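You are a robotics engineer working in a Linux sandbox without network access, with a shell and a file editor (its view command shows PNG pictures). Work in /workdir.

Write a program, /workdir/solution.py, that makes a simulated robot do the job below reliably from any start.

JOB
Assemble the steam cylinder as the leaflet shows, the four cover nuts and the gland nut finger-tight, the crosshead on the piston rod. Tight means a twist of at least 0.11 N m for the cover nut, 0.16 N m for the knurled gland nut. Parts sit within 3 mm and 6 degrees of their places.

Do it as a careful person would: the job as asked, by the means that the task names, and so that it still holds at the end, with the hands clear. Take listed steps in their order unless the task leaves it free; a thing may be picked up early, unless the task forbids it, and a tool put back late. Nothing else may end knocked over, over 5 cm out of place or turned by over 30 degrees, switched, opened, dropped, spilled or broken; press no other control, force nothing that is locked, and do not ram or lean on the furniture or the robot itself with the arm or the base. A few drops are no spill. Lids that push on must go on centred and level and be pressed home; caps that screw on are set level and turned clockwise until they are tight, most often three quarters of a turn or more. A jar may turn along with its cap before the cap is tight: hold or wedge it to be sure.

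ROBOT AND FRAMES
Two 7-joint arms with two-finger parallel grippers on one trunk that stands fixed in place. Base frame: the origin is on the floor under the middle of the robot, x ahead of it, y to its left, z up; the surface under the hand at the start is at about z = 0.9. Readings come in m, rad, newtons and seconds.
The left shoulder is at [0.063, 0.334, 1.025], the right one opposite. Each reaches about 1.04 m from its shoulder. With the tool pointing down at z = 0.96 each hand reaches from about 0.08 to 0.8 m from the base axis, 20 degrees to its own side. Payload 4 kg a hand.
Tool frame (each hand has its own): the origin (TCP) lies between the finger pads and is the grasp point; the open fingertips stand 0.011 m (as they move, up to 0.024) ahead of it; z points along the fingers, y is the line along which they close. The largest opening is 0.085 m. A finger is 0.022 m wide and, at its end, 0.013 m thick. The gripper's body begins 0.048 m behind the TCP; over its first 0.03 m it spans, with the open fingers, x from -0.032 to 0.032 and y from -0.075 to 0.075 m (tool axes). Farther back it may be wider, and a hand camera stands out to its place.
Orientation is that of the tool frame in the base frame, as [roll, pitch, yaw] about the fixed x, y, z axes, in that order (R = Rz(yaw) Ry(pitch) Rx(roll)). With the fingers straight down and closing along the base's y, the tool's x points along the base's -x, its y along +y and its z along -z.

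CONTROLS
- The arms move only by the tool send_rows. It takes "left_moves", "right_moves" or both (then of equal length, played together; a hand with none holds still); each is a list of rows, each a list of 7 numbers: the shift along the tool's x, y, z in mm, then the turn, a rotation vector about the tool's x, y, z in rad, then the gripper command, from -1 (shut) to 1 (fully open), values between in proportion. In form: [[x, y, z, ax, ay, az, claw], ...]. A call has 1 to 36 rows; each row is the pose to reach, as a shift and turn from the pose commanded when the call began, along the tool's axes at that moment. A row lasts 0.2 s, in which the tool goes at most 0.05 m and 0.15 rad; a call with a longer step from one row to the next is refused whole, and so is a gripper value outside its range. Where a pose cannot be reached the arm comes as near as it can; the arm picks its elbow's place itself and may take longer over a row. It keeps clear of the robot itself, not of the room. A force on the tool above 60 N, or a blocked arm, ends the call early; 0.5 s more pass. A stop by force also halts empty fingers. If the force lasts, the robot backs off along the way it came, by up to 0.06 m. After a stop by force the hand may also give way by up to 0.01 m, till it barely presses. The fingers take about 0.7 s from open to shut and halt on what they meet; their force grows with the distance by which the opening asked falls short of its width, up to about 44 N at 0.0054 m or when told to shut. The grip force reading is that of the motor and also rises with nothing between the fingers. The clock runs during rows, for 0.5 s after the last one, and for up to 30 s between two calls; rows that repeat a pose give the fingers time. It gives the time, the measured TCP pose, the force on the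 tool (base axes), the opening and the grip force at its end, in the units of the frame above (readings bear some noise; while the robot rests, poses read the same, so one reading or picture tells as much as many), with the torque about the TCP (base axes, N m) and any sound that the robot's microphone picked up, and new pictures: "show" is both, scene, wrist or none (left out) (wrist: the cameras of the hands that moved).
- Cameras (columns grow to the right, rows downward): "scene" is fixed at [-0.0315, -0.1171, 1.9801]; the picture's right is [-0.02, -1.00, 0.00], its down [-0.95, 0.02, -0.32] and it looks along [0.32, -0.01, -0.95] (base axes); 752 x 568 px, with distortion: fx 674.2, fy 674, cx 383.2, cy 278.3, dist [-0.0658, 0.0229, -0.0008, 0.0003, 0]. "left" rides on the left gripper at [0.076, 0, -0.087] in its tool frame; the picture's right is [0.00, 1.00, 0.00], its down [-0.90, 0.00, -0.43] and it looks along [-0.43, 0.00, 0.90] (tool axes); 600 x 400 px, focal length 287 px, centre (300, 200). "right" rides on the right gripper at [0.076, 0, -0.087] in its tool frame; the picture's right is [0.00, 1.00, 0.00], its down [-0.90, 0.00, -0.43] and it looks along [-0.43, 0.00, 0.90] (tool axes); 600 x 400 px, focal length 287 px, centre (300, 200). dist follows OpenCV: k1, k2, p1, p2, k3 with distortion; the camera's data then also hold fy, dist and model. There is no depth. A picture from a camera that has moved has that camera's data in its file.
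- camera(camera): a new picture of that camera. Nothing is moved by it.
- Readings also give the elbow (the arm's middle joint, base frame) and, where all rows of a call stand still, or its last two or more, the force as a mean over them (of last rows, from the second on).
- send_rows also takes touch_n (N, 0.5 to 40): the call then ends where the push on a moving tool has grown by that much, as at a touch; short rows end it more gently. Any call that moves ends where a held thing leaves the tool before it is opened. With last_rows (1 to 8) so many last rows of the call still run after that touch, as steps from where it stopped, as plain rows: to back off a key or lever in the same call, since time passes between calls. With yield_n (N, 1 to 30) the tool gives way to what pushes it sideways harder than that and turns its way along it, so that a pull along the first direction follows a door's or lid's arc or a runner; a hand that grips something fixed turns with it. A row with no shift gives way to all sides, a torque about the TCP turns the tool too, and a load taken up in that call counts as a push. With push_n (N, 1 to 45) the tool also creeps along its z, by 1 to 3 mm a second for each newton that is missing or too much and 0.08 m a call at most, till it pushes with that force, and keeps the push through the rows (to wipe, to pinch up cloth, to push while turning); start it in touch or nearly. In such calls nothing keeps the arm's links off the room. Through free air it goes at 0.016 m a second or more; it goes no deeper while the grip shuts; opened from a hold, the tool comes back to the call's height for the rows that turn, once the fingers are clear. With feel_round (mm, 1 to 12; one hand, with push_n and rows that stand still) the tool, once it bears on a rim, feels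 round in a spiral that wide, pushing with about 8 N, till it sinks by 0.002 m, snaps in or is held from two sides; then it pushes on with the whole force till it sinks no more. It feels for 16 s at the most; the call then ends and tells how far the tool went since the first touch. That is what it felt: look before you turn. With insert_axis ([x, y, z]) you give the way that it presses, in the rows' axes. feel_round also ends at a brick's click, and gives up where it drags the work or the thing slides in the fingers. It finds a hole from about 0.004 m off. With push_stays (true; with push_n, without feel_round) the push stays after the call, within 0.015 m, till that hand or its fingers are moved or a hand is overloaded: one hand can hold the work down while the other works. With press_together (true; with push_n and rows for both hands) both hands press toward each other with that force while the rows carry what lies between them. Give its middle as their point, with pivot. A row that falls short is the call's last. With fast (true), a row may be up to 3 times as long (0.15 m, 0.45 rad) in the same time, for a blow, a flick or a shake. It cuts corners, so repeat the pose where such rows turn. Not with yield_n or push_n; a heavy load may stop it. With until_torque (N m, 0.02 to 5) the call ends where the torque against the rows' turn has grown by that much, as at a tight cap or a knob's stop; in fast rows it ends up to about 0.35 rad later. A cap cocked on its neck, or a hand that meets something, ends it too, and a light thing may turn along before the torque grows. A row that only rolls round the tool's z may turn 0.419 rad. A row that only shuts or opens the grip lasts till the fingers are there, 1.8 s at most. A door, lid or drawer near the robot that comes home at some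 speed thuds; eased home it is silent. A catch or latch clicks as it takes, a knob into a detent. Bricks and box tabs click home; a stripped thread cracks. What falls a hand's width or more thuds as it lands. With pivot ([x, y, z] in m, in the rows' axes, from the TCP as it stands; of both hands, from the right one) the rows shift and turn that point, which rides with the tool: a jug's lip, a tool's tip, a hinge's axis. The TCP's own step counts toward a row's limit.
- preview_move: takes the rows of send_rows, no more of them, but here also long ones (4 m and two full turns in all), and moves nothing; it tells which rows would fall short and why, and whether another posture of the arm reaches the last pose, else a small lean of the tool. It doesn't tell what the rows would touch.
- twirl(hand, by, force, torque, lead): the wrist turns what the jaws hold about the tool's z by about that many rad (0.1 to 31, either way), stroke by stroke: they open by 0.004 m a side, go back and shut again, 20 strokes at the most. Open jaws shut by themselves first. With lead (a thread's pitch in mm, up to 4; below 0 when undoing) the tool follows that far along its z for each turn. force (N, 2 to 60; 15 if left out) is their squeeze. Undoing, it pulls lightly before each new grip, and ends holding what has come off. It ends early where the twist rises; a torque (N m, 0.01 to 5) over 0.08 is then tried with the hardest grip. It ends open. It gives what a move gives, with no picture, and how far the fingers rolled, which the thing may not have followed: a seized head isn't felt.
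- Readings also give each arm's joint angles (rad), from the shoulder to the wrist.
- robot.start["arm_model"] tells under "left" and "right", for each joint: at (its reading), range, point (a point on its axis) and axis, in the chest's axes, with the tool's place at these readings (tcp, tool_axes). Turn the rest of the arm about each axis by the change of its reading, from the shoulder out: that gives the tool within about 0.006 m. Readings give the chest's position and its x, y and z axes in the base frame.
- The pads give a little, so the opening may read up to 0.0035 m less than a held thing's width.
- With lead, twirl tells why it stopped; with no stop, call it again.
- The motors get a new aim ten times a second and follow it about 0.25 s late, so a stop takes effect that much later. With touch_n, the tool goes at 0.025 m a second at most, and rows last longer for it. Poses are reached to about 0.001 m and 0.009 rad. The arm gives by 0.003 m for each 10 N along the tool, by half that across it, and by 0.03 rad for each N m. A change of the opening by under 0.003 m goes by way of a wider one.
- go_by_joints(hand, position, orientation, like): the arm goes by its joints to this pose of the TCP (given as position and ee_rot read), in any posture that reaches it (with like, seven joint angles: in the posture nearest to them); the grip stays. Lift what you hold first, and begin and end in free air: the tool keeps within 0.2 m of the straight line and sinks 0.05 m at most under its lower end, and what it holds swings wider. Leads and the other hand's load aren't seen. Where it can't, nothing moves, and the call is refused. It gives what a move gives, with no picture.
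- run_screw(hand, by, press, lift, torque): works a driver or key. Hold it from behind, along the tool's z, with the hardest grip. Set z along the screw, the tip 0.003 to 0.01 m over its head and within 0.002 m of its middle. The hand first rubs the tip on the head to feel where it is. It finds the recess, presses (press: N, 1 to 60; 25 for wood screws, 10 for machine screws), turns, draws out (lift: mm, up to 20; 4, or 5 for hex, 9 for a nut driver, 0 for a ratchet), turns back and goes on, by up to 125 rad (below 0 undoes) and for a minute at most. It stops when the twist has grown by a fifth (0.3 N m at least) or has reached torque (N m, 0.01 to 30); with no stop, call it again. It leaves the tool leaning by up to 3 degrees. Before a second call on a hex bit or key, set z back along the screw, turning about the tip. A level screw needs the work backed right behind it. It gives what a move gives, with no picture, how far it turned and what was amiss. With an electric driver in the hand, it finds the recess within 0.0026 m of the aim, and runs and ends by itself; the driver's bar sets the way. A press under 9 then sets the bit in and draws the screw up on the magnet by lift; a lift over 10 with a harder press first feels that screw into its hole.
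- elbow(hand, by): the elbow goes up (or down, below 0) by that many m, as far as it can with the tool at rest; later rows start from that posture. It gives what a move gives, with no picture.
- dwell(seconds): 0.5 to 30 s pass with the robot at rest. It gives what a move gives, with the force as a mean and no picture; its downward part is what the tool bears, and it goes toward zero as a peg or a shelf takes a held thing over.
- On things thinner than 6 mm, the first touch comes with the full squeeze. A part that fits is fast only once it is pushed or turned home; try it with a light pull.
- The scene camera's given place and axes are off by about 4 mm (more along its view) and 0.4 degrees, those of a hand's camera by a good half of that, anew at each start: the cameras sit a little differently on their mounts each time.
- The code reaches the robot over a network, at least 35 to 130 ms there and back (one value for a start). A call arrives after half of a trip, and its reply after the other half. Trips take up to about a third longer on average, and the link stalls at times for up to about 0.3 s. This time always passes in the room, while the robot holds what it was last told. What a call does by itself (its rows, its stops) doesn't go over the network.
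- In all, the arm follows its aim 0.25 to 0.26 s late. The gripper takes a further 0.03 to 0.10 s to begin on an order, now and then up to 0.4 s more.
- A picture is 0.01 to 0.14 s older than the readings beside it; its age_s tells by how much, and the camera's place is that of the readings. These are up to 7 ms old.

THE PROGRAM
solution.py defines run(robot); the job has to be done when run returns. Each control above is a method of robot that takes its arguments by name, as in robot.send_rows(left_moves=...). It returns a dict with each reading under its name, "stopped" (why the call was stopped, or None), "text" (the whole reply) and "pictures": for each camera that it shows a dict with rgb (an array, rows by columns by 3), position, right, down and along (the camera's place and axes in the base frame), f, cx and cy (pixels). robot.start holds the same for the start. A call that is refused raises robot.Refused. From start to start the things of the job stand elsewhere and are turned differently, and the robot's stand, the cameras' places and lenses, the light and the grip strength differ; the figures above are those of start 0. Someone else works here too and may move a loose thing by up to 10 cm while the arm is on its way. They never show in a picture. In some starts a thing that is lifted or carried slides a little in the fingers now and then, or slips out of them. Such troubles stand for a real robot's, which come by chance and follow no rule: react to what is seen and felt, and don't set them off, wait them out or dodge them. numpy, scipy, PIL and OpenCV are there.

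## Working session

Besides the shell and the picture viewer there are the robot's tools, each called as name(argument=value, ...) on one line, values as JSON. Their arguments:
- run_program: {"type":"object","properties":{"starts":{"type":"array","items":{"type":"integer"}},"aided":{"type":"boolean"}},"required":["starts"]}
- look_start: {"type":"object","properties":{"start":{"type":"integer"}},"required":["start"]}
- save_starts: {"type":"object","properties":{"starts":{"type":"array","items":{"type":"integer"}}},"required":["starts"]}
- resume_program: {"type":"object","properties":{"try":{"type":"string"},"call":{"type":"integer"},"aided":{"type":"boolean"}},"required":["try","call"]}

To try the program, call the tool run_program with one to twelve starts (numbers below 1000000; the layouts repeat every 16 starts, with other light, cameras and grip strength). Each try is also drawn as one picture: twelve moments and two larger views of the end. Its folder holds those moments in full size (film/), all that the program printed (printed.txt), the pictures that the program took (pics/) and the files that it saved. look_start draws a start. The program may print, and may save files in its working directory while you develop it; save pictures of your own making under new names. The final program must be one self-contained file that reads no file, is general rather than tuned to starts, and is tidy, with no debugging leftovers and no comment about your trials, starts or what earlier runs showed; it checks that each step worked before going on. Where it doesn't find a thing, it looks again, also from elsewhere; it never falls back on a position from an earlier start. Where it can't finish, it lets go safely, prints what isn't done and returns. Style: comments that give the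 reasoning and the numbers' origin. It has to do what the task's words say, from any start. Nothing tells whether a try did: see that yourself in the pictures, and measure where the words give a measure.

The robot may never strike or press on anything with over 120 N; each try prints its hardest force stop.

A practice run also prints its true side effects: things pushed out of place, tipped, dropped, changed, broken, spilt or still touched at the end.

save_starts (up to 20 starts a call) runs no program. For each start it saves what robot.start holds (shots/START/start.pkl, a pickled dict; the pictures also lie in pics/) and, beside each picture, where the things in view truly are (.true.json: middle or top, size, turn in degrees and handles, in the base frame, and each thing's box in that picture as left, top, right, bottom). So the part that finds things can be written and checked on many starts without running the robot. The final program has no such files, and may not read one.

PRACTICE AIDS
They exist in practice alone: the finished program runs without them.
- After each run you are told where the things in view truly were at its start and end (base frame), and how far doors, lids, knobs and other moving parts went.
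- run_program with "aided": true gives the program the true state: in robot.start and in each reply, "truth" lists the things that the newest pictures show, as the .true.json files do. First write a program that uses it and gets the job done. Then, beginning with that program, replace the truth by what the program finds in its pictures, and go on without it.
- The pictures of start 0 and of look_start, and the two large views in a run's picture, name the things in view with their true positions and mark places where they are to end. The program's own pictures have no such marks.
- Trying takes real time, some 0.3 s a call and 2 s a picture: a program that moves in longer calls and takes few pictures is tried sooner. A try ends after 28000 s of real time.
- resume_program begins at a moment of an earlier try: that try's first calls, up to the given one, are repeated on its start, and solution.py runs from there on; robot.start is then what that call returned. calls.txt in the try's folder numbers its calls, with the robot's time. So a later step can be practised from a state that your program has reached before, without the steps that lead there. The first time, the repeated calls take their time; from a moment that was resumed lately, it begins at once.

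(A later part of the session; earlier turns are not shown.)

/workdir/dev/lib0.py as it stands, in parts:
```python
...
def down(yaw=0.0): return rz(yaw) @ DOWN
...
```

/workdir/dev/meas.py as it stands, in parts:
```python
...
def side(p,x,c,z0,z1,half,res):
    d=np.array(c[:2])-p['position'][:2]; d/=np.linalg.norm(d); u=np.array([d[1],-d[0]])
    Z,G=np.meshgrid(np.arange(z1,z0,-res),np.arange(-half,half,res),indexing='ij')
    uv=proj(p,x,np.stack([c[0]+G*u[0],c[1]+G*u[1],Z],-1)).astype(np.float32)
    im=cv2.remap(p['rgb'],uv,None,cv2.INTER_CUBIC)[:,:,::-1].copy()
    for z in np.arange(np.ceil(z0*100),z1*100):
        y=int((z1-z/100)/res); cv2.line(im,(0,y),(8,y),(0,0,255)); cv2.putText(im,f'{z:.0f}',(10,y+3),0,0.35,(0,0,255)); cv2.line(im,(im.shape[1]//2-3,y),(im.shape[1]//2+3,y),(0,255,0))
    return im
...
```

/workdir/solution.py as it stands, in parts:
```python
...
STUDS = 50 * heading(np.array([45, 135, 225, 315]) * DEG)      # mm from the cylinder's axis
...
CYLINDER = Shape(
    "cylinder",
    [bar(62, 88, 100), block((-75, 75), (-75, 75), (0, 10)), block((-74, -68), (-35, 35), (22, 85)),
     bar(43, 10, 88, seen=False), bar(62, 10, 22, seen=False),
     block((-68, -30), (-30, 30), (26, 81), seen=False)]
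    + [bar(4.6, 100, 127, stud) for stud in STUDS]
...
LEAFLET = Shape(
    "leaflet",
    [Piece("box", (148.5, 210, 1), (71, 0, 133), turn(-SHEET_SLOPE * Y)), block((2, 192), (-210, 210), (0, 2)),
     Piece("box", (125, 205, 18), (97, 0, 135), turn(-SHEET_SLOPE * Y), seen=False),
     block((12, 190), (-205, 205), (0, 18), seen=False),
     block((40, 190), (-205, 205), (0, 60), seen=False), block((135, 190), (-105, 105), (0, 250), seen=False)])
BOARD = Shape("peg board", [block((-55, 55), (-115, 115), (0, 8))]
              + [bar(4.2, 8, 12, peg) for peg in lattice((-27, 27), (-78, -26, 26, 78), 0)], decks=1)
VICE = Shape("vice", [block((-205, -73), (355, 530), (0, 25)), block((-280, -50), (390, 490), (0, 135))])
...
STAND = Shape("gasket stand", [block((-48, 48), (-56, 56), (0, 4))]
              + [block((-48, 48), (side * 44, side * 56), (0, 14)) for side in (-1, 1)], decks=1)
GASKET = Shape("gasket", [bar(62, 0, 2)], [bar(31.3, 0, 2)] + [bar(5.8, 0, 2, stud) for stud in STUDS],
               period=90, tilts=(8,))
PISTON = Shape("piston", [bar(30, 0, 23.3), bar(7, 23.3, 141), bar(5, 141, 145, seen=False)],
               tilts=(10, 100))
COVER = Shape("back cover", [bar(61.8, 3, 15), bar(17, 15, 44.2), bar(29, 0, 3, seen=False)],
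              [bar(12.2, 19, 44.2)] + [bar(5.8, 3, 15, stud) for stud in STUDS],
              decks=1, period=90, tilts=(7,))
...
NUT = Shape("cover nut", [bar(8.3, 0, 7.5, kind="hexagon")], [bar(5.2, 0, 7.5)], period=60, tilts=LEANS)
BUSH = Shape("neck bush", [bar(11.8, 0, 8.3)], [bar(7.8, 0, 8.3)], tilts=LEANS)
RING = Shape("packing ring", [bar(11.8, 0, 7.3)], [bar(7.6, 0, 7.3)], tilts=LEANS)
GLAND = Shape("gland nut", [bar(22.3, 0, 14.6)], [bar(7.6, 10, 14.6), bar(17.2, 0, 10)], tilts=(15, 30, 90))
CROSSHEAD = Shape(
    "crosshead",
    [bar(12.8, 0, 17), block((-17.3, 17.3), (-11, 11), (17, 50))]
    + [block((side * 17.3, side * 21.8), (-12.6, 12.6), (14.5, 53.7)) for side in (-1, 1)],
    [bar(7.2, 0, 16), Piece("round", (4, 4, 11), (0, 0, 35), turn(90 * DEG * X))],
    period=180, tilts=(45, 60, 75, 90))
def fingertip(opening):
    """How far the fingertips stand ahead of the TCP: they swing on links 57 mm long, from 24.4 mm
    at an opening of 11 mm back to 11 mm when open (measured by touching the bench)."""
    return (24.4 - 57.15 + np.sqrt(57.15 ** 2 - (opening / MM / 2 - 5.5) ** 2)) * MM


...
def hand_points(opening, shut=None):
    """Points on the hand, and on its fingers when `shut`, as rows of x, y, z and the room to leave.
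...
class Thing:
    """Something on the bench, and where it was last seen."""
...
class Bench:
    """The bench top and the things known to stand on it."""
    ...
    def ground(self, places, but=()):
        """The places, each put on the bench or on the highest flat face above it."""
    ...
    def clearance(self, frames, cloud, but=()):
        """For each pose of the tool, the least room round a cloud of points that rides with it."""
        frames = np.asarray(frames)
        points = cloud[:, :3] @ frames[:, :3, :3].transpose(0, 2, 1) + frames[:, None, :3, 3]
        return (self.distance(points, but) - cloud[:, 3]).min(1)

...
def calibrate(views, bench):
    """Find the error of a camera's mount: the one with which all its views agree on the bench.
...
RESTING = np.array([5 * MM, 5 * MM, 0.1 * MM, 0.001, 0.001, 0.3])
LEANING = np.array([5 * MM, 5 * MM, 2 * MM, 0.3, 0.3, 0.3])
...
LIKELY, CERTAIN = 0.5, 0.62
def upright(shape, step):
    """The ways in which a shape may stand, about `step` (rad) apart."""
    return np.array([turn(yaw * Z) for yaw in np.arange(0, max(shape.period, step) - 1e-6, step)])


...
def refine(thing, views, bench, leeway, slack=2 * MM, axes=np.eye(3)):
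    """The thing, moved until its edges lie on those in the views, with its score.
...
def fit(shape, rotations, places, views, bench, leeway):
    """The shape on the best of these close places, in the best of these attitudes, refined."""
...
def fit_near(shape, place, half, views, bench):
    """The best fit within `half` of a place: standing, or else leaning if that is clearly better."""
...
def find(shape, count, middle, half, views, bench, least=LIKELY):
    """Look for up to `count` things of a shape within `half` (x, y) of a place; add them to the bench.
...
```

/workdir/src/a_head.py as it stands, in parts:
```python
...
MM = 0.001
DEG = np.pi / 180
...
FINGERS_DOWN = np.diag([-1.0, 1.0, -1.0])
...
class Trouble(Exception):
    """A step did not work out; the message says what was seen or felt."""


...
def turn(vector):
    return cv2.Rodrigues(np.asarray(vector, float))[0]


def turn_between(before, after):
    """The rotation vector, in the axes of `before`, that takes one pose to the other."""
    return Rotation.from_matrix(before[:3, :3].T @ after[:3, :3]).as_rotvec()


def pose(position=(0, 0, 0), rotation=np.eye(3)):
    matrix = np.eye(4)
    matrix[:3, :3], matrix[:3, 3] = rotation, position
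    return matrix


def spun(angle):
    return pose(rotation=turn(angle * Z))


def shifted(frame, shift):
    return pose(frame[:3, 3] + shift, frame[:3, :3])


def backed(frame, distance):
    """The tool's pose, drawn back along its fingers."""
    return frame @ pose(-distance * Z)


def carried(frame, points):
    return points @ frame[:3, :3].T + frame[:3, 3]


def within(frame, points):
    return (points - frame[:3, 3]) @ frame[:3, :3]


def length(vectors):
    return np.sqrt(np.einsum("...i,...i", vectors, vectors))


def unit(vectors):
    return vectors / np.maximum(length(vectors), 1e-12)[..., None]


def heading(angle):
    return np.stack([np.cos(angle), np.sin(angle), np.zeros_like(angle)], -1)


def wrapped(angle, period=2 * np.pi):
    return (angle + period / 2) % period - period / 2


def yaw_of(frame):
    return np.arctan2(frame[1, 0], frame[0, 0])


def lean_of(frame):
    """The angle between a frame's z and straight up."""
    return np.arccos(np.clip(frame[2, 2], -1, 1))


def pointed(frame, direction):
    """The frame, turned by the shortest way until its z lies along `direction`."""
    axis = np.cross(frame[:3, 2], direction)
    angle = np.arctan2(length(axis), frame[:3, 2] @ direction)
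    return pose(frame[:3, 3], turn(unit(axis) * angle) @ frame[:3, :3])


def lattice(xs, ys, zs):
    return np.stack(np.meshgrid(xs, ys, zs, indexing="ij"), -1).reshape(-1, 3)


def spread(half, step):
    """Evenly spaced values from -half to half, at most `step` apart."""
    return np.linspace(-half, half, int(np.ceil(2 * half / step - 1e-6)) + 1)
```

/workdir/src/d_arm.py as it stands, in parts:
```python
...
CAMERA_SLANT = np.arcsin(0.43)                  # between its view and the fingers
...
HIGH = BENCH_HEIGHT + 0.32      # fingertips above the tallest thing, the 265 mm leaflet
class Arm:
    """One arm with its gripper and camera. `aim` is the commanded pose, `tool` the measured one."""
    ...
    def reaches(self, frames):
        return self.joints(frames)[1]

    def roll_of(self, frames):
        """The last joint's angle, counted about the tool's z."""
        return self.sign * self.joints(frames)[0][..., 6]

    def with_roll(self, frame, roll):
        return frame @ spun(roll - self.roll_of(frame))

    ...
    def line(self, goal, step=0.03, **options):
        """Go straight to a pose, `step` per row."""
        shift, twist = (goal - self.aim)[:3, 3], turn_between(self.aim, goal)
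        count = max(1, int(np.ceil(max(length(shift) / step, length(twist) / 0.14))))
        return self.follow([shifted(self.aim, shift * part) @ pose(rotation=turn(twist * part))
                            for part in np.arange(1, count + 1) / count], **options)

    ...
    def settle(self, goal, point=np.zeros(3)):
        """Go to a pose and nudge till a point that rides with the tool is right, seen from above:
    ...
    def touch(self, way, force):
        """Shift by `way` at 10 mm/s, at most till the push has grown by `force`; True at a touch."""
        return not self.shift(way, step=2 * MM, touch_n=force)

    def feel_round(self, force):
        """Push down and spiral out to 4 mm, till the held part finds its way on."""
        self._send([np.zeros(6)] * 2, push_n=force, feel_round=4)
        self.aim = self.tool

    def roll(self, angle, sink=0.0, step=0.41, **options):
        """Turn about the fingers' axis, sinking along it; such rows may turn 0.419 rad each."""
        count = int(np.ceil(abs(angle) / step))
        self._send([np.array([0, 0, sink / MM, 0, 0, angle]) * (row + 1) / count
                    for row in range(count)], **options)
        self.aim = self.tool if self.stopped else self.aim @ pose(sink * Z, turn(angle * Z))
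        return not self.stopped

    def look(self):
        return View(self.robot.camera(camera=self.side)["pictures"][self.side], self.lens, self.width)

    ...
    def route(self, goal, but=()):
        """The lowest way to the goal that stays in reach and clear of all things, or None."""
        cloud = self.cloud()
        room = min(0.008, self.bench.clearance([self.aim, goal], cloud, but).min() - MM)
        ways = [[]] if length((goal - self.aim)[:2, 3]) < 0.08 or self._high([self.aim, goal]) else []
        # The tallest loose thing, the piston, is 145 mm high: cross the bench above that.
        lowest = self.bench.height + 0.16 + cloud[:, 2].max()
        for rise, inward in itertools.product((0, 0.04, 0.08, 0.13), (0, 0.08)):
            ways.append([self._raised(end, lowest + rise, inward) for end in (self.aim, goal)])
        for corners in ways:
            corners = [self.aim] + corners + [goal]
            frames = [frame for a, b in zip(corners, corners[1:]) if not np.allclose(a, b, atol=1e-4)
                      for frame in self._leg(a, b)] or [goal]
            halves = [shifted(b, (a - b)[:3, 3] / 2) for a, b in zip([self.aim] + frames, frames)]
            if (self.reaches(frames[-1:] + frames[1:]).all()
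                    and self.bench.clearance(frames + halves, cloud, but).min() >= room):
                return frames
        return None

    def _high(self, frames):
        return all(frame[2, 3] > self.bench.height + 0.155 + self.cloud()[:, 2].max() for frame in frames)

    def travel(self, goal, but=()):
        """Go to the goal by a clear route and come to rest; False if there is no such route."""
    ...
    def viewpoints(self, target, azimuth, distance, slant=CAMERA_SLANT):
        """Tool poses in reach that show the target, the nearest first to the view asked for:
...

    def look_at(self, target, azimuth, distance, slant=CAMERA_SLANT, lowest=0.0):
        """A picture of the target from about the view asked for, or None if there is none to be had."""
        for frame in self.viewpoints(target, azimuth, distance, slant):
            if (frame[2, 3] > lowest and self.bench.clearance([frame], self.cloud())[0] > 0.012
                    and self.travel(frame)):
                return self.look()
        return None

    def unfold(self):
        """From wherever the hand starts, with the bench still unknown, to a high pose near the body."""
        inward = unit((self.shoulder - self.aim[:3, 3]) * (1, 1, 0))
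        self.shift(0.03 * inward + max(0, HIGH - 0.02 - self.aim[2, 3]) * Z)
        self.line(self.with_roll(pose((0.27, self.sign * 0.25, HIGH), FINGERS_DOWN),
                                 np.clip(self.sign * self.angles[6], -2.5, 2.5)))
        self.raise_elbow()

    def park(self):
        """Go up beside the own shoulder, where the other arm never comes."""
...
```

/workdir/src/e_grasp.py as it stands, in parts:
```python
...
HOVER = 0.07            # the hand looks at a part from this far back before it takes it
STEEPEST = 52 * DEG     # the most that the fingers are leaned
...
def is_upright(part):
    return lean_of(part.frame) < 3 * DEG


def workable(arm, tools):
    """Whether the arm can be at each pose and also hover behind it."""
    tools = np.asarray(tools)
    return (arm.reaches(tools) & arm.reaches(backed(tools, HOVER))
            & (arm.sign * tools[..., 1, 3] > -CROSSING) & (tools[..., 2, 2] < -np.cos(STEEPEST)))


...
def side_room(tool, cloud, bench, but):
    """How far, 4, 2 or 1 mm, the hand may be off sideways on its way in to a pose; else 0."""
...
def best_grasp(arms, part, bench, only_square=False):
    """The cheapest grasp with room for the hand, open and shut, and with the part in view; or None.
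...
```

```bash
cd /workdir; sed -i 's/^CROSSING = 0.17 .*/CROSSING = 0.25         # how far a hand goes past the robot'"'"'s middle, well short of the parked arm/' src/e_grasp.py
cat >> src/e_grasp.py <<'E'
def best_drag(arms, part, bench):
    """For a part that the fingers cannot get round: an arm, a pose with an edge of its shut
    fingertips on top of the part, and the 30 mm shift that draws the part most into the open."""
    top, cloud = carried(part.frame, part.shape.height * Z), hand_points(0.0)
    body = carried(part.frame, part.shape.skin) + 3 * MM * Z
    room = lattice(spread(0.04, 0.01), spread(0.04, 0.01), (0.004, 0.1)) + part.middle * (1, 1, 0)
    ways = [way for way in 0.03 * heading(np.arange(16) * np.pi / 8)
            if min(bench.distance(body + way * share, [part]).min() for share in (0.2, 0.6, 1)) > MM]
    for way in sorted(ways, key=lambda way: np.mean(bench.distance(room + way + bench.height * Z, [part]) < 0)):
        fall = (bench.ground((top + way)[None], [part])[0, 2] + part.shape.height - top[2]) * Z
        bearing = np.arctan2(way[1], way[0])
        for swing, lean, flip, arm in itertools.product(
                np.array([0, 20, -20, 40, -40, 60, -60, 90, -90]) * DEG, np.array([25, 35, 15, 45]) * DEG,
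                (0, np.pi), arms):
            rotation = turn((bearing + swing) * Z) @ turn(lean * Y) @ turn(flip * Z) @ FINGERS_DOWN
            tool = pose(top - rotation @ (-11 * MM * np.cos(flip), 0, fingertip(0.0)), rotation)
            ends = [tool, shifted(tool, way + fall)]
            if workable(arm, ends).all() and all(side_room(end, cloud, bench, [part]) for end in ends):
                return arm, tool, way
    return None


E
cat > src/f_station.py <<'E'
# ------------------------------------------------------------- finding and moving loose parts

# Large parts come first: once they are known, their holes cannot be taken for rings.
PARTS = {GASKET: 1, COVER: 1, PISTON: 1, GLAND: 1, CROSSHEAD: 1, RING: 2, BUSH: 1, NUT: 4}
# Between them these views show all sides of the cylinder and the bench to both sides of it.
# Each is aimed at x, y from the cylinder, facing an azimuth, at a slant (degrees), from a distance.
TOURS = {"left": [(-0.08, -0.08, 0, 25, 0.32), (-0.05, 0.22, 45, 25, 0.32), (0.12, 0.25, 90, 5, 0.3),
                  (0, 0, 90, 25, 0.32), (0.03, 0, 180, 25, 0.32), (0.14, -0.02, 250, 15, 0.32),
                  (0, 0, 270, 35, 0.33), (-0.1, -0.15, 290, 25, 0.3)],
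         "right": [(-0.1, -0.25, 0, 25, 0.3), (-0.1, -0.48, -45, 25, 0.3), (-0.1, -0.42, -90, 5, 0.3),
                   (-0.1, -0.4, 180, 15, 0.3), (-0.1, -0.3, 90, 35, 0.32)]}
WORK_AREA = np.array([0.03, -0.07, 0]), (0.23, 0.55)    # its middle, from the cylinder, and half its size
# Leeways, as for refine. One view hardly tells height, so that stays with what the part rests on.
PROPPED = np.array([5 * MM, 5 * MM, 0.2 * MM, 0.05, 0.05, 0.2])
# In the tool's axes: the pads fix a held part's turn about x; what slides goes down the fingers.
HELD = np.array([0.3 * MM, 1 * MM, 3 * MM, 0.005, 0.03, 0.05])


class Station:
    """What is known of the bench, and the means to take parts from it and to set them down."""

    def __init__(self, robot):
        self.bench = Bench()
        self.left, self.right = self.arms = [Arm(robot, side, self.bench) for side in ("left", "right")]
        self.cylinder = None
        self.fitted = []            # the parts that are on the cylinder

    def loose(self, shape=None):
        return [thing for thing in self.bench.things
                if thing.shape in PARTS and thing not in self.fitted and shape in (None, thing.shape)]

    def missing(self, shape):
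        return PARTS[shape] - sum(thing.shape is shape for thing in self.bench.things)

    def use(self, arm):
        """Only one arm is over the bench at a time."""
        (self.right if arm is self.left else self.left).park()
        return arm

    def go(self, arm, goal):
        if not arm.travel(goal):
            raise Trouble(f"there is no clear way for the {arm.side} arm")

    # ---- looking

    def survey(self):
        self.find_fixtures()
        views = []
        for arm in self.arms:
            own = self.tour(arm)
            if not calibrate(own, self.bench):
                own += self.tour(arm, shift=0.04)
                if not calibrate(own, self.bench):
                    raise Trouble(f"the {arm.side} camera's views of the bench do not agree")
            if arm is self.left:    # the hand that does the fitting is the one to measure the cylinder
                self.cylinder.frame = self.steadied(self.cylinder, own)
            views += own
        self.leaflet.frame = self.steadied(self.leaflet, views)
        # The board is of the same wood as the bench, so that only some of its edges show.
        find(BOARD, 1, self.place(-0.1, -0.24), (0.1, 0.1), views, self.bench, least=0.33)
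        self.take_stock(views, self.place(*WORK_AREA[0]), WORK_AREA[1])

    def place(self, x, y, z=0.0):
        return carried(self.cylinder.frame, np.array([x, y, z]))

    def steadied(self, thing, views):
        """A fixture's pose, measured anew now that the cameras are calibrated."""
        self.bench.things.remove(thing)
        seen = fit_near(thing.shape, self.bench.ground(thing.middle[None])[0], 0.012, views, self.bench)
        self.bench.things.append(thing)
        if seen.score < LIKELY:
            raise Trouble(f"the {thing.shape.name} does not look as it should")
        return seen.frame

    def find_fixtures(self):
        """Look from high up, where nothing can be hit, till cylinder and leaflet are seen.
        The cameras are not yet calibrated, which lowers the scores."""
        for arm in self.arms[::-1]:
            arm.unfold()
        views = []
        for x, y, yaw in ((0.27, 0.25, 0.15), (0.3, 0.2, 0.7), (0.36, 0.3, 0.3), (0.27, 0.3, 1.2)):
            for arm in self.arms:
                arm.travel(pose((x, arm.sign * y, HIGH), turn(arm.sign * yaw * Z) @ FINGERS_DOWN))
                views.append(arm.look())
            self.bench.things = []
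            cylinder = find(CYLINDER, 1, np.array([0.45, 0.1, 0]), (0.2, 0.3), views, self.bench, least=0.42)
            if cylinder:            # the leaflet stands to its right, the vice to its left
                self.cylinder = cylinder[0]
                leaflet = find(LEAFLET, 1, self.place(0.1, -0.36), (0.12, 0.12), views, self.bench, least=0.42)
                if leaflet:
                    self.leaflet = leaflet[0]
                    self.bench.things.append(Thing(VICE, self.cylinder.frame))
                    return
            self.bench.things = []
        raise Trouble("the cylinder and its leaflet are not to be seen")

    def tour(self, arm, shift=0.0):
        """Pictures of this arm's side of the bench; a `shift` gives other viewpoints."""
        self.use(arm)
        views = [arm.look_at(self.place(x + shift, y + shift), azimuth * DEG + 10 * shift, distance, slant * DEG)
                 for x, y, azimuth, slant, distance in TOURS[arm.side]]
        return [view for view in views if view]

    def take_stock(self, views, middle, half):
        """Forget the loose parts within `half` (x, y) of a place, and look there for all that are missing."""
        for part in self.loose():
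            if (np.abs(part.middle - middle)[:2] < half).all():
                self.bench.things.remove(part)
        for shape in PARTS:
            count = self.missing(shape) + (self.missing(BUSH) if shape is RING else 0)
            if count > 0 and shape is not BUSH:
                for part in find(shape, count, middle, half, views, self.bench):
                    under = shifted(pose(part.frame[:3, 3]), -STAND.height * Z)
                    if shape is GASKET and abs(under[2, 3] - self.bench.height) < 2 * MM:
                        self.bench.things.append(Thing(STAND, under))

    def look_round(self, place):
        """Find anew what lies near a place: a part may be moved by 0.1 m, or roll as far."""
        arm = self.use(self.left if place[1] > -0.1 else self.right)
        place = place * (1, 1, 0) + self.bench.height * Z
        views = [arm.look_at(place, azimuth, 0.33, 20 * DEG) for azimuth in np.arange(4) * np.pi / 2]
        self.take_stock([view for view in views if view], place, (0.14, 0.14))

    def locate(self, shape):
        """The loose part of this kind that lies nearest to the cylinder."""
        for shift in (0.0, 0.04, -0.04):
            if not self.loose(shape):
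                print(f"looking over the whole bench for a {shape.name}")
                views = self.tour(self.left, shift) + self.tour(self.right, shift)
                self.take_stock(views, self.place(*WORK_AREA[0]), np.add(WORK_AREA[1], abs(shift)))
        if not self.loose(shape):
            raise Hopeless(f"no {shape.name} is to be seen")
        return min(self.loose(shape), key=lambda part: length(part.middle - self.cylinder.middle))

    def sight(self, arm, part):
        """Look at a part that the hand is over and note where it is. Gives how far it has moved."""
        views, before = [arm.look()], Thing(part.shape, part.frame)
        seen = refine(part, views, self.bench, RESTING if is_upright(part) else PROPPED)
        if seen.score < CERTAIN and is_upright(part):
            self.bench.things.remove(part)
            places = part.frame[:3, 3] + lattice(spread(0.015, 1.5 * MM), spread(0.015, 1.5 * MM), 0)
            other = fit(part.shape, upright(part.shape, min(10 * DEG, 6 * MM / part.shape.reach)),
                        places, views, self.bench, RESTING)
            self.bench.things.append(part)
            seen = other if other.score > seen.score + 0.05 else seen
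        if seen.score < LIKELY:
            raise Trouble(f"the {part.shape.name} is not where it was", part.middle)
        part.frame, part.score = seen.frame, seen.score
        if not part.shape.period:   # a round part has no turn of its own
            part.frame = pointed(pose(seen.frame[:3, 3], before.frame[:3, :3]), seen.frame[:3, 2])
        return length(carried(part.frame, part.shape.skin) - carried(before.frame, part.shape.skin)).max()

    # ---- handling

    def take(self, part, grasp):
        """Take the part and lift it. False if it turns out to lie so differently that the grasp
        has to be planned anew."""
        arm, pinch = self.use(grasp.arm), grasp.pinch
        grip = np.linalg.inv(part.frame) @ grasp.tool       # the grasp follows the part as it is seen
        arm.opening = pinch.opening
        self.go(arm, backed(grasp.tool, HOVER))
        if self.sight(arm, part) > 4 * MM:
            return False
        try:
            if not arm.line(backed(part.frame @ grip, 0.014), step=5 * MM, touch_n=6):
                raise Trouble(f"the hand met something on its way to the {part.shape.name}", part.middle)
            if self.sight(arm, part) > 4 * MM:
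                return False
            tool = part.frame @ grip
            arm.line(backed(tool, 0.012))
            # Heights read up to 1.5 mm wrong, so go 2 mm deeper unless the fingertips touch.
            if arm.touch(tool[:3, 2] * 0.014, 4):
                if within(tool, arm.tool[:3, 3])[2] < -3 * MM:
                    raise Trouble(f"the fingers could not get round the {part.shape.name}", part.middle)
                arm.line(backed(arm.aim, 1.2 * MM))
            arm.grip(0.0)
            # The pads give by up to 3.5 mm; a nut may be held across its flats or its corners.
            if not -3.5 * MM < arm.width - pinch.width < (2 * MM if grasp.square else 5 * MM):
                width = arm.width
                arm.grip(pinch.opening)
                raise Trouble(f"the fingers shut to {width / MM:.0f} mm on the {part.shape.name}", part.middle)
            # Closing has centred the part between the pads; along them it stays where it was.
            off = within(arm.tool, carried(tool, 0.02 * Z)) - 0.02 * Z
            arm.held = Thing(part.shape, shifted(np.linalg.inv(grip), off * (1, 0, 1)))
            arm.pinch, arm.held_width, arm.source = pinch, arm.width, part
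            self.bench.things.remove(part)
        finally:
            arm.withdraw(HOVER - max(0, -within(part.frame @ grip, arm.aim[:3, 3])[2]))
        arm.check_hold()
        return True

    def spots(self, arm):
        """Clear, level places for the held part in front of the cylinder and the leaflet, the best first."""
        shape = arm.held.shape
        if shape.reach > 0.05 and is_upright(arm.source):
            yield arm.source.frame[:3, 3]       # a large part is best put back where it was
        places = self.bench.ground(self.place(-0.12, -0.1) + lattice(spread(0.04, 0.01), spread(0.45, 0.01), 0))
        rim = heading(np.arange(24) * 15 * DEG)
        room = np.zeros(len(places))
        for radius in np.arange(0.005, shape.half[0] + 0.04, 0.005):
            rims = places[:, None] + radius * rim
            clear = (self.bench.distance(rims + 2.5 * MM * Z) > 2 * MM).all(1)
            level = np.abs(self.bench.ground(rims.reshape(-1, 3)).reshape(rims.shape) - rims)[..., 2].max(1) < MM
            room[clear & (level | (radius > shape.half[0] + 0.01)) & (room > radius - 0.006)] = radius
        fine = (room > shape.half[0] + 0.005) & (length((places - self.cylinder.middle)[:, :2]) > 0.135)
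        worth = np.where(fine, room - 0.05 * np.abs(places[:, 1] - 0.03), -1)
        while worth.max() > -1:
            place = places[worth.argmax()]
            worth[length(places - place) < 0.025] = -1
            yield place

    def set_down(self, arm):
        """Stand the held part where the left hand can take it squarely; as near upright as the hand can turn it."""
        held, opening = arm.held, arm.pinch.opening
        cloud = hand_points(opening, arm.held_width)
        for place in self.spots(arm):
            tools = [pose(place) @ spun(yaw) @ np.linalg.inv(held.frame) for yaw in np.arange(24) * 15 * DEG]
            for tool in sorted(tools, key=lambda tool: abs(arm.roll_of(tool) - arm.roll_of(arm.aim))):
                lean = np.pi - lean_of(tool)
                if lean > STEEPEST - DEG:
                    tool = pointed(tool, unit(tool[:3, 2] * (1, 1, 0)) * np.sin(STEEPEST - DEG)
                                   - Z * np.cos(STEEPEST - DEG))
                lowest = carried(tool, np.vstack([cloud[:, :3], carried(held.frame, held.shape.skin)]))[:, 2].min()
                tool = shifted(tool, (place - carried(tool, held.middle)) * (1, 1, 0) + (place[2] - lowest) * Z)
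                part = landed(Thing(held.shape, tool @ held.frame), place[2])
                raised = shifted(tool, 0.025 * Z)
                if not (workable(arm, [tool, raised]).all()
                        and side_room(shifted(tool, 2 * MM * Z), cloud, self.bench, []) > MM):
                    continue
                regrasp = best_grasp([self.left], part, self.bench, only_square=True)
                if (regrasp and regrasp.cost < 3 or not is_upright(part)) and arm.travel(raised):
                    arm.check_hold()
                    arm.touch(-0.028 * Z, 4 + 60 * held.shape.reach)
                    arm.release()
                    self.bench.things.append(part)
                    arm.withdraw(HOVER)
                    return part
        raise Hopeless(f"there is no free place to set the {held.shape.name} down")

    def drag(self, part):
        """Press lightly on a part that lies too close to something, and draw it into the open."""
        plan = best_drag(self.arms, part, self.bench)
        if plan is None:
            raise Trouble(f"the {part.shape.name} lies where the fingers cannot get at it", part.middle)
        arm, tool, way = plan
        before = part.middle
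        self.use(arm).opening = 0.0
        self.go(arm, backed(tool, HOVER))
        if arm.line(backed(tool, 0.008), step=5 * MM, touch_n=6) and arm.touch(tool[:3, 2] * 0.014, 3):
            arm.rub(way, 5)
        arm.withdraw(HOVER)
        self.look_round(before)

    def shift_out(self, part, clumsy=False):
        """Bring a part that cannot be taken squarely to a better place, or at least nearer to that.
        After `clumsy` tries a hemmed-in part is dragged, even if there seems to be a grasp."""
        grasp = best_grasp(self.arms, part, self.bench)
        if grasp is None or (grasp.cost > 16 - 5 * clumsy and part.shape.height < 0.02):
            self.drag(part)
        elif self.take(part, grasp):
            self.set_down(grasp.arm)

    def fetch(self, shape, clumsy=False):
        """End with a part of this kind held squarely in the left hand."""
        for _ in range(8):
            part = self.locate(shape)
            grasp = best_grasp([self.left], part, self.bench, only_square=True)
            if grasp is None or grasp.cost > 7.5:
                self.shift_out(part, clumsy)
            elif self.take(part, grasp):
                return
        raise Trouble(f"the {shape.name} would not come to lie where it can be taken", part.middle)

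    def recover(self, trouble):
        """After a step has failed: empty the hands, and look again where things may have changed."""
        place = trouble.place
        for arm in self.arms:
            if arm.held and arm.holds():
                self.set_down(arm)
            elif arm.held:
                arm.release()
                place = arm.tool[:3, 3]
        if place is not None:
            self.look_round(place)


E
cat > src/g_job.py <<'E'
# ------------------------------------------------------------------------------------ the job

# Heights above the bench, measured on the cylinder and by assembling it (m).
FLANGE, STUD_TOP, BORE_BOTTOM, ROD_TOP = 0.100, 0.127, 0.022, 0.167
COVER_SEAT, COVER_TOP, BOX_TOP = 0.098, 0.113, 0.143
NUT_START, GLAND_START, GLAND_SEAT, CROSSHEAD_SEAT = 0.122, 0.139, 0.132, 0.151
PITCH = 1.5 * MM


class Assembly(Station):
    """The steps of the leaflet. Each finds its part in the left hand and leaves the hand clear."""

    def seat(self, height, at=np.zeros(3), yaw=0.0):
        return self.cylinder.frame @ pose(at + height * Z, turn(yaw * Z))

    def check_grip(self):
        """See how the part sits in the left hand: it may have slid since it was taken."""
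        arm = self.left
        arm.check_hold()
        view, shape = arm.look(), arm.held.shape
        axes = view.tool[:3, :3]
        seen = refine(Thing(shape, view.tool @ arm.held.frame), [view], self.bench, HELD, axes=axes)
        self.note("grip", seen, view)
        if seen.score < LIKELY:
            raise Trouble(f"the {shape.name} has shifted in the fingers")
        held = np.linalg.inv(view.tool) @ seen.frame
        if np.pi - lean_of(held) > 6 * DEG:
            raise Trouble(f"the {shape.name} has tipped in the fingers")
        held = pointed(pose(held[:3, 3], held[:3, :3] if shape is GASKET or shape is COVER else arm.held.frame[:3, :3]), -Z)
        arm.held = Thing(shape, held)

    def note(self, *what):
        pass

    def bring(self, seats, gate):
        """Carry the held part to 15 mm above the height at which it first meets something, over the
        handiest of some equally good seats. Gives that seat."""
        arm = self.left

        def tools(seat):
            tool = seat @ np.linalg.inv(arm.held.frame)
            return [shifted(tool, (self.place(0, 0, gate + 0.015) - seat[:3, 3]) * Z), tool]

        for seat in sorted(seats, key=lambda seat: abs(arm.roll_of(tools(seat)[0]) - arm.roll_of(arm.aim))):
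            if arm.reaches(tools(seat)).all() and arm.travel(tools(seat)[0]):
                self.check_grip()
                return seat
        raise Trouble(f"there is no clear way to the cylinder with the {arm.held.shape.name}")

    def slide_on(self, seat, gates, force, slack=1.5 * MM):
        """Lower the held part till its underside is at the seat. `gates` are the heights at which it
        may catch on an edge: just above each the hand is set right, and on one it feels round."""
        arm, name = self.left, self.left.held.shape.name

        def gap():
            return carried(arm.tool, arm.held.frame[:3, 3])[2] - seat[2, 3]

        def tool(above, yaw=0.0):
            return shifted(seat, above * Z) @ spun(yaw) @ np.linalg.inv(arm.held.frame)

        try:
            heights = [self.place(0, 0, gate)[2] - seat[2, 3] for gate in gates]
            arm.line(tool(heights[0] + 4 * MM), step=5 * MM, touch_n=force)
            for gate, after in zip(heights, heights[1:] + [-6 * MM]):
                for yaw in np.array([0, 0, 1.2, -1.2]) * DEG:
                    arm.settle(tool(gate + 4 * MM, yaw), arm.held.frame[:3, 3])
                    depth = gap() - after - 4 * MM
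                    if arm.touch(-depth * Z, force) and gap() > max(after + 5 * MM, slack):
                        arm.check_hold()
                        arm.feel_round(force + 2)
                        arm.touch(-max(gap() - after - 4 * MM, MM) * Z, force)
                    arm.check_hold()
                    self.note("slide", gate, gap())
                    if gap() < max(after + 6 * MM, slack):
                        break
                else:
                    raise Trouble(f"the {name} sticks {gap() / MM:.0f} mm above its place")
        except Trouble:
            arm.withdraw(heights[0] + 0.015 - gap())
            raise

    def let_go(self, seat, rise):
        """Open, count the part as fitted, and lift the hand clear."""
        part = Thing(self.left.held.shape, seat)
        self.left.release()
        self.bench.things.append(part)
        self.fitted.append(part)
        self.left.withdraw(rise)
        return part

    def is_seated(self, part):
        """Whether two pictures from different sides show the part within 2 mm and 4 degrees of its seat."""
        views, bearing = [], np.arctan2(*(self.cylinder.middle - part.middle)[1::-1])
        for swing in (-0.8, 0.8, 2.4, -2.4):
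            view = self.left.look_at(part.middle, bearing + swing, 0.22, 35 * DEG)
            views += [view] if view else []
            if len(views) >= 2:
                seen = refine(part, views, self.bench, LEANING)
                self.note("seated", seen, part)
                if (seen.score > LIKELY and length(seen.middle - part.middle) < 2 * MM
                        and lean_of(seen.frame) < 4 * DEG):
                    return True
        return False

    def confirm(self, part):
        if not self.is_seated(part):
            raise Hopeless(f"the {part.shape.name} does not sit in its place")

    def fit_gasket(self):
        seat = self.bring([self.seat(FLANGE, yaw=quarter * np.pi / 2) for quarter in range(4)], STUD_TOP)
        # The fingertips reach below the gasket and must stop short of the flange, so it drops the rest.
        below = fingertip(self.left.width) - self.left.held.frame[2, 3]
        self.slide_on(shifted(seat, (max(below, 0) + 4 * MM) * Z), [STUD_TOP], 3, slack=3 * MM)
        self.confirm(self.let_go(seat, 0.04))

    def fit_piston(self):
        seat = self.bring([self.seat(BORE_BOTTOM, yaw=yaw) for yaw in np.arange(8) * np.pi / 4], STUD_TOP)
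        self.slide_on(seat, [FLANGE], 8)
        self.let_go(seat, HOVER)

    def fit_cover(self):
        seat = self.bring([self.seat(COVER_SEAT, yaw=quarter * np.pi / 2) for quarter in range(4)], ROD_TOP)
        self.slide_on(seat, [ROD_TOP, STUD_TOP - 3 * MM], 8)
        self.confirm(self.let_go(seat, 0.06))

    def screw(self, start, sweep, pinch, turns, torque):
        """Turn the nut between the fingers clockwise, in strokes of `sweep` from the tool pose `start`,
        until its twist reaches `torque`. False if that has not come after so many turns."""
        arm = self.left
        for stroke in range(int(np.ceil(turns * 2 * np.pi / sweep))):
            arm.grip(pinch.width - 2.5 * MM)
            free = arm.roll(sweep, PITCH * sweep / (2 * np.pi), until_torque=torque)
            self.note("stroke", stroke, free)
            arm.grip(pinch.width + 8 * MM)
            arm.unwind(start)
            if not free:
                for again in range(2):
                    arm.grip(0.0)
                    free = arm.roll(sweep / 2, step=0.1, until_torque=torque)
                    self.note("tight", stroke, free)
                    arm.grip(pinch.width + 8 * MM)
                    arm.unwind(start)
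                if not free:
                    return True
        return False

    def fit_nut(self):
        """The nuts go on crosswise. The knuckles would meet the piston rod if the fingers closed
        toward it, so each stroke runs from 60 degrees before the tangent to 60 degrees past it."""
        arm = self.left
        stud = STUDS[[0, 2, 1, 3][sum(part.shape is NUT for part in self.fitted)]] * MM
        bearing, sweep = np.arctan2(stud[1], stud[0]), 120 * DEG
        starts = [self.seat(COVER_TOP + 3 * MM + fingertip(0.017), stud, bearing + side + sweep / 2)
                  @ pose(rotation=FINGERS_DOWN) for side in (0, np.pi)]
        start = min(starts, key=lambda start: abs(arm.roll_of(start @ spun(sweep / 2))))
        seat = pose(self.place(*stud[:2], NUT_START), start[:3, :3] @ arm.held.frame[:3, :3])
        self.slide_on(self.bring([seat], STUD_TOP), [STUD_TOP], 3, slack=2.5 * MM)
        pinch = arm.pinch
        nut = self.let_go(shifted(seat, (COVER_TOP - NUT_START) * Z), 0.0)
        arm.settle(start)
        tight = self.screw(start, sweep, pinch, 9, 0.2)
        arm.withdraw(0.06)
        if not tight:
            raise Hopeless("a cover nut turns without coming tight")
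        self.confirm(nut)

    def fit_packing(self):
        """A bush or ring is taken down the rod to the stuffing box, let fall in, and pressed flush."""
        arm = self.left
        seat = self.bring([self.seat(BOX_TOP, yaw=yaw) for yaw in np.arange(8) * np.pi / 4], ROD_TOP)
        self.slide_on(seat, [ROD_TOP], 3, slack=3 * MM)
        self.let_go(shifted(seat, -0.01 * Z), 0.012)
        arm.grip(0.017)             # just round the rod, over the ring's face
        arm.touch(-0.018 * Z, 8)
        proud = arm.tool[2, 3] - fingertip(arm.width) - seat[2, 3]
        self.note("proud", proud)
        arm.withdraw(0.045)
        if proud > 3 * MM:
            raise Hopeless(f"the packing stands {proud / MM:.0f} mm out of the stuffing box")

    def fit_gland(self):
        arm, sweep = self.left, 280 * DEG
        start = arm.with_roll(self.seat(GLAND_START - 2 * MM + fingertip(0.045)) @ pose(rotation=FINGERS_DOWN),
                              -sweep / 2)
        seat = pose(self.place(0, 0, GLAND_START), start[:3, :3] @ arm.held.frame[:3, :3])
        self.slide_on(self.bring([seat], ROD_TOP), [ROD_TOP - 0.01], 4, slack=2.5 * MM)
        pinch = arm.pinch
        gland = self.let_go(shifted(seat, (GLAND_SEAT - GLAND_START) * Z), 0.0)
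        arm.settle(start)
        tight = self.screw(start, sweep, pinch, 9, 0.28)
        arm.withdraw(0.05)
        if not tight:
            raise Hopeless("the gland nut turns without coming tight")
        self.confirm(gland)

    def fit_crosshead(self):
        """The leaflet shows it with its pin hole toward the cylinder's port face."""
        seat = self.bring([self.seat(CROSSHEAD_SEAT, yaw=yaw) for yaw in (np.pi / 2, -np.pi / 2)], ROD_TOP)
        self.slide_on(seat, [ROD_TOP], 6)
        self.left.touch(-5 * MM * Z, 12)
        self.confirm(self.let_go(seat, 0.05))

    def clear_surroundings(self):
        """Once the cover is on, the hand no longer fits beside the cylinder: move such parts first."""
        covered = Bench()
        for _ in range(12):
            covered.things = self.bench.things + [Thing(COVER, self.seat(COVER_SEAT))]
            for part in sorted(self.loose(), key=lambda part: -length(part.middle - self.cylinder.middle)):
                if part.shape is not COVER and length((part.middle - self.cylinder.middle)[:2]) < 0.16:
                    grasp = best_grasp([self.left], part, covered, only_square=True)
                    if grasp is None or grasp.cost > 5:
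                        self.shift_out(part, self.clumsy)
                        break
            else:
                return

    def attempt(self, shape, step):
        """Fetch the part, if any, and do the step; what goes wrong is cleared up and tried again."""
        trouble = None
        for tries in range(8):
            self.clumsy = tries >= 2
            try:
                if trouble:
                    self.recover(trouble)
                if shape:
                    self.fetch(shape, self.clumsy)
                    self.check_grip()
                return step()
            except Trouble as new:
                trouble = new
                print(f"trying again: {trouble}")
        raise Hopeless(str(trouble))

    def finish(self):
        """Set down what is held and take both hands away."""
        for arm in self.arms:
            try:
                if arm.held and arm.holds():
                    self.set_down(arm)
                arm.park()
            except (Trouble, Hopeless) as trouble:
                print(f"while clearing away: {trouble}")


def run(robot):
    job = Assembly(robot)
    steps = ([("gasket", GASKET, job.fit_gasket), ("piston", PISTON, job.fit_piston),
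              ("room round the cylinder", None, job.clear_surroundings), ("back cover", COVER, job.fit_cover)]
             + [(f"cover nut {number}", NUT, job.fit_nut) for number in (1, 2, 3, 4)]
             + [("neck bush", BUSH, job.fit_packing)]
             + [(f"packing ring {number}", RING, job.fit_packing) for number in (1, 2)]
             + [("gland nut", GLAND, job.fit_gland), ("crosshead", CROSSHEAD, job.fit_crosshead)])
    try:
        job.survey()
        while steps:
            job.attempt(*steps[0][1:])
            print(f"done: {steps.pop(0)[0]}")
    except (Trouble, Hopeless, robot.Refused) as trouble:
        print(f"giving up: {trouble}. Not done: {', '.join(step[0] for step in steps)}")
    job.finish()
E
python3 - <<'E'
def sub(path,a,b,n=1):
    s=open(path).read(); assert s.count(a)>=1,(path,a); open(path,'w').write(s.replace(a,b,n))
sub('src/a_head.py','''    """A step did not work out; the message says what was seen or felt."""
''','''    """A step did not work out; the message says what was seen or felt. `place` is where
    things may no longer lie as believed."""

    def __init__(self, message, place=None):
        super().__init__(message)
        self.place = place


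class Hopeless(Exception):
    """Trying again would not help."""
''')
sub('src/d_arm.py','''    def roll(self, angle,''','''    def rub(self, way, force):
        """Shift by `way` at 10 mm/s while pressing along the fingers."""
        self.shift(way, step=2 * MM, push_n=force)
        self.aim = self.tool

    def withdraw(self, distance):
        if distance > MM:
            self.line(backed(self.aim, distance), step=0.012)

    def holds(self):
        return abs(self.width - self.held_width) < 3.5 * MM

    def check_hold(self):
        if not self.holds():
            raise Trouble(f"the {self.held.shape.name} has slipped out of the fingers")

    def release(self):
        self.held = None
        self.grip(self.pinch.opening)

    def unwind(self, goal):
        """Roll back to a pose on the same axis; the last joint never goes through its stop."""
        self.roll(self.roll_of(goal) - self.roll_of(self.aim), within(self.aim, goal[:3, 3])[2])
        if length((self.aim - goal)[:3, 3]) > 0.3 * MM or length(turn_between(self.aim, goal)) > 0.004:
            self.line(goal)

    def roll(self, angle,''')
sub('src/d_arm.py','''    def look_at(self, target, azimuth, distance, slant=CAMERA_SLANT, lowest=0.0):''','''    def look_at(self, target, azimuth, distance, slant):''')
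sub('src/d_arm.py','''            if (frame[2, 3] > lowest and self.bench.clearance([frame], self.cloud())[0] > 0.012
                    and self.travel(frame)):''','''            if self._high([frame]) and self.bench.clearance([frame], self.cloud())[0] > 0.012 and self.travel(frame):''')
sub('src/d_arm.py','''        ways = [[]] if length((goal - self.aim)[:2, 3]) < 0.08 or self._high([self.aim, goal]) else []''','''        ways = [[]] if length((goal - self.aim)[:2, 3]) < 0.08 or self._high([self.aim, goal]) else []''')
sub('src/e_grasp.py','''def workable(arm, tools):''','''def landed(part, height):
    """How a part comes to rest on level ground: it falls flat unless it is nearly on its side."""
    frame = pointed(part.frame, Z) if lean_of(part.frame) < 45 * DEG else part.frame
    middle = part.middle * (1, 1, 0) + (height + part.shape.depth(frame[:3, :3])) * Z
    return Thing(part.shape, pose(middle - frame[:3, :3] @ part.shape.middle, frame[:3, :3]))


def workable(arm, tools):''')
E
cat > dev/dbg.py <<'E'


# ================= development only
import pickle, time, traceback, resource
_print = print
def print(*a):
    _print(f"[{RB.last['time']:.0f}]", *a, flush=True)
np.set_printoptions(precision=1, suppress=True, linewidth=250)
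TN = {'piston with rod':PISTON,'copper gasket':GASKET,'back cover':COVER,'neck bush':BUSH,'packing ring':RING,'crosshead':CROSSHEAD,'cover nut':NUT,'knurled gland nut':GLAND}
LOG = None
def log(*a):
    LOG.write(f"[{RB.last['time']:.0f}] " + ' '.join(f'{x:.2f}' if isinstance(x, float) else str(x) for x in a) + '\n'); LOG.flush()
class Rb:
    def __init__(s, robot):
        s.r, s.start, s.Refused, s.last, s.truth, s.n, s.pic = robot, robot.start, robot.Refused, robot.start, [], 0, 0
    def __getattr__(s, n):
        def f(**k):
            r = getattr(s.r, n)(**k); s.n += 1
            if n == 'camera':
                s.truth = r.get('truth') or []; s.pic += 1
            else:
                s.last = r
                if r['stopped'] or n != 'send_rows':
                    h = 'left' if 'left_moves' in k or k.get('hand') == 'left' else 'right'
                    log('   call', s.n, n, h, {a: b for a, b in k.items() if not a.endswith('moves') and n == 'send_rows'}, (r['stopped'] or '')[:110], 'F', np.array(r[h + '_force']))
            return r
        return f
def truth_of(thing):
    T = [t for t in RB.truth if TN.get(t['name']) is thing.shape]
    if not T: return 'truth -'
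    t = min(T, key=lambda t: length(thing.middle - t['centre']))
    return f"true-est {(t['centre'] - thing.middle) / MM} tilt {t['tilt']} dyaw {wrapped(t['yaw'] - yaw_of(thing.frame) / DEG, thing.shape.period / DEG) if thing.shape.period else 0:.0f} z {t['foot_top_z'][0]}"
def wrap(cls, name, after=None, before=None):
    old = getattr(cls, name)
    def new(self, *a, **k):
        if before: before(self, *a, **k)
        r = old(self, *a, **k)
        if after: after(self, r, *a, **k)
        return r
    setattr(cls, name, new)
def rel(job, thing): return f"{thing.shape.name.split()[-1]}{((thing.middle - job.cylinder.frame[:3, 3]) / MM).round().astype(int).tolist()}{'T%.0f' % (lean_of(thing.frame) / DEG) if lean_of(thing.frame) > .05 else ''} {thing.score:.2f}"
def note(job, what, *a):
    arm = job.left
    if what == 'grip':
        seen, view = a; h = np.linalg.inv(view.tool) @ seen.frame
        log('grip', seen.shape.name, float(seen.score), 'pic', RB.pic, 'd', (h - arm.held.frame)[:3, 3] / MM, 'turn', turn_between(pose(rotation=arm.held.frame[:3, :3].T), pose(rotation=h[:3, :3].T)) / -DEG, truth_of(seen), 'w', arm.width / MM)
    elif what == 'seated':
        seen, part = a; log('seated', part.shape.name, float(seen.score), (seen.middle - part.middle) / MM, float(lean_of(seen.frame) / DEG), truth_of(part))
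    elif what == 'slide': log('slide gate', a[0] / MM, 'gap', a[1] / MM, 'F', arm.force)
    elif what == 'proud': log('proud', a[0] / MM)
    else: log(what, *a, 'tq', float(arm.torque[2]), 'F', arm.force, 'w', arm.width / MM, 'g', RB.last['left_grip_force'], 'roll', float(arm.roll_of(arm.tool)))
Assembly.note = note
wrap(Station, 'sight', lambda j, r, arm, p: log('sight', rel(j, p), 'pic', RB.pic, 'moved', r / MM, truth_of(p)))
wrap(Station, 'take_stock', lambda j, r, *a: log('stock', ' '.join(rel(j, p) for p in j.loose()), 'missing', [s.name for s in PARTS if j.missing(s)]))
wrap(Station, 'find_fixtures', lambda j, r: log('fixtures', j.cylinder.score, j.leaflet.score, 'pics', RB.pic))
wrap(Station, 'survey', lambda j, r: log('survey', j.cylinder.frame[:3, 3] / MM, yaw_of(j.cylinder.frame) / DEG, rel(j, j.leaflet), [rel(j, t) for t in j.bench.things if t.shape is BOARD], 'cpu', time.process_time(), 'MB', resource.getrusage(0).ru_maxrss // 1024))
wrap(Station, 'take', lambda j, r, p, g: log('took', r, g.arm.width / MM), lambda j, p, g: log('take', rel(j, p), g.arm.side, 'cost', float(g.cost), 'lean', float(180 - lean_of(g.tool) / DEG), 'cpu', time.process_time()))
wrap(Station, 'set_down', lambda j, r, arm: log('set down', rel(j, r)))
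wrap(Station, 'drag', None, lambda j, p: log('drag', rel(j, p)))
_trouble = Trouble.__init__
def _t(s, m, place=None):
    _trouble(s, m, place); log('TROUBLE', m, 'pic', RB.pic, 'call', RB.n)
Trouble.__init__ = _t
_run = run
def run(robot):
    global RB, LOG
    RB, LOG = Rb(robot), open('log.txt', 'w')
    try:
        _run(RB)
    finally:
        log('end cpu', time.process_time(), 'MB', resource.getrusage(0).ru_maxrss // 1024, 'pics', RB.pic, 'calls', RB.n)
E
cat > dev/build.sh <<'E'
#!/bin/bash
cd /workdir; cat src/*.py > solution.py; if [ "$1" != clean ]; then cat dev/dbg.py >> solution.py; fi; for f in "${@:2}"; do cat $f >> solution.py; done
python3 -m py_compile solution.py && wc -l solution.py; python3 -m pyflakes solution.py 2>/dev/null | head
E
chmod +x dev/build.sh; dev/build.sh
```

```text
1774 solution.py
```

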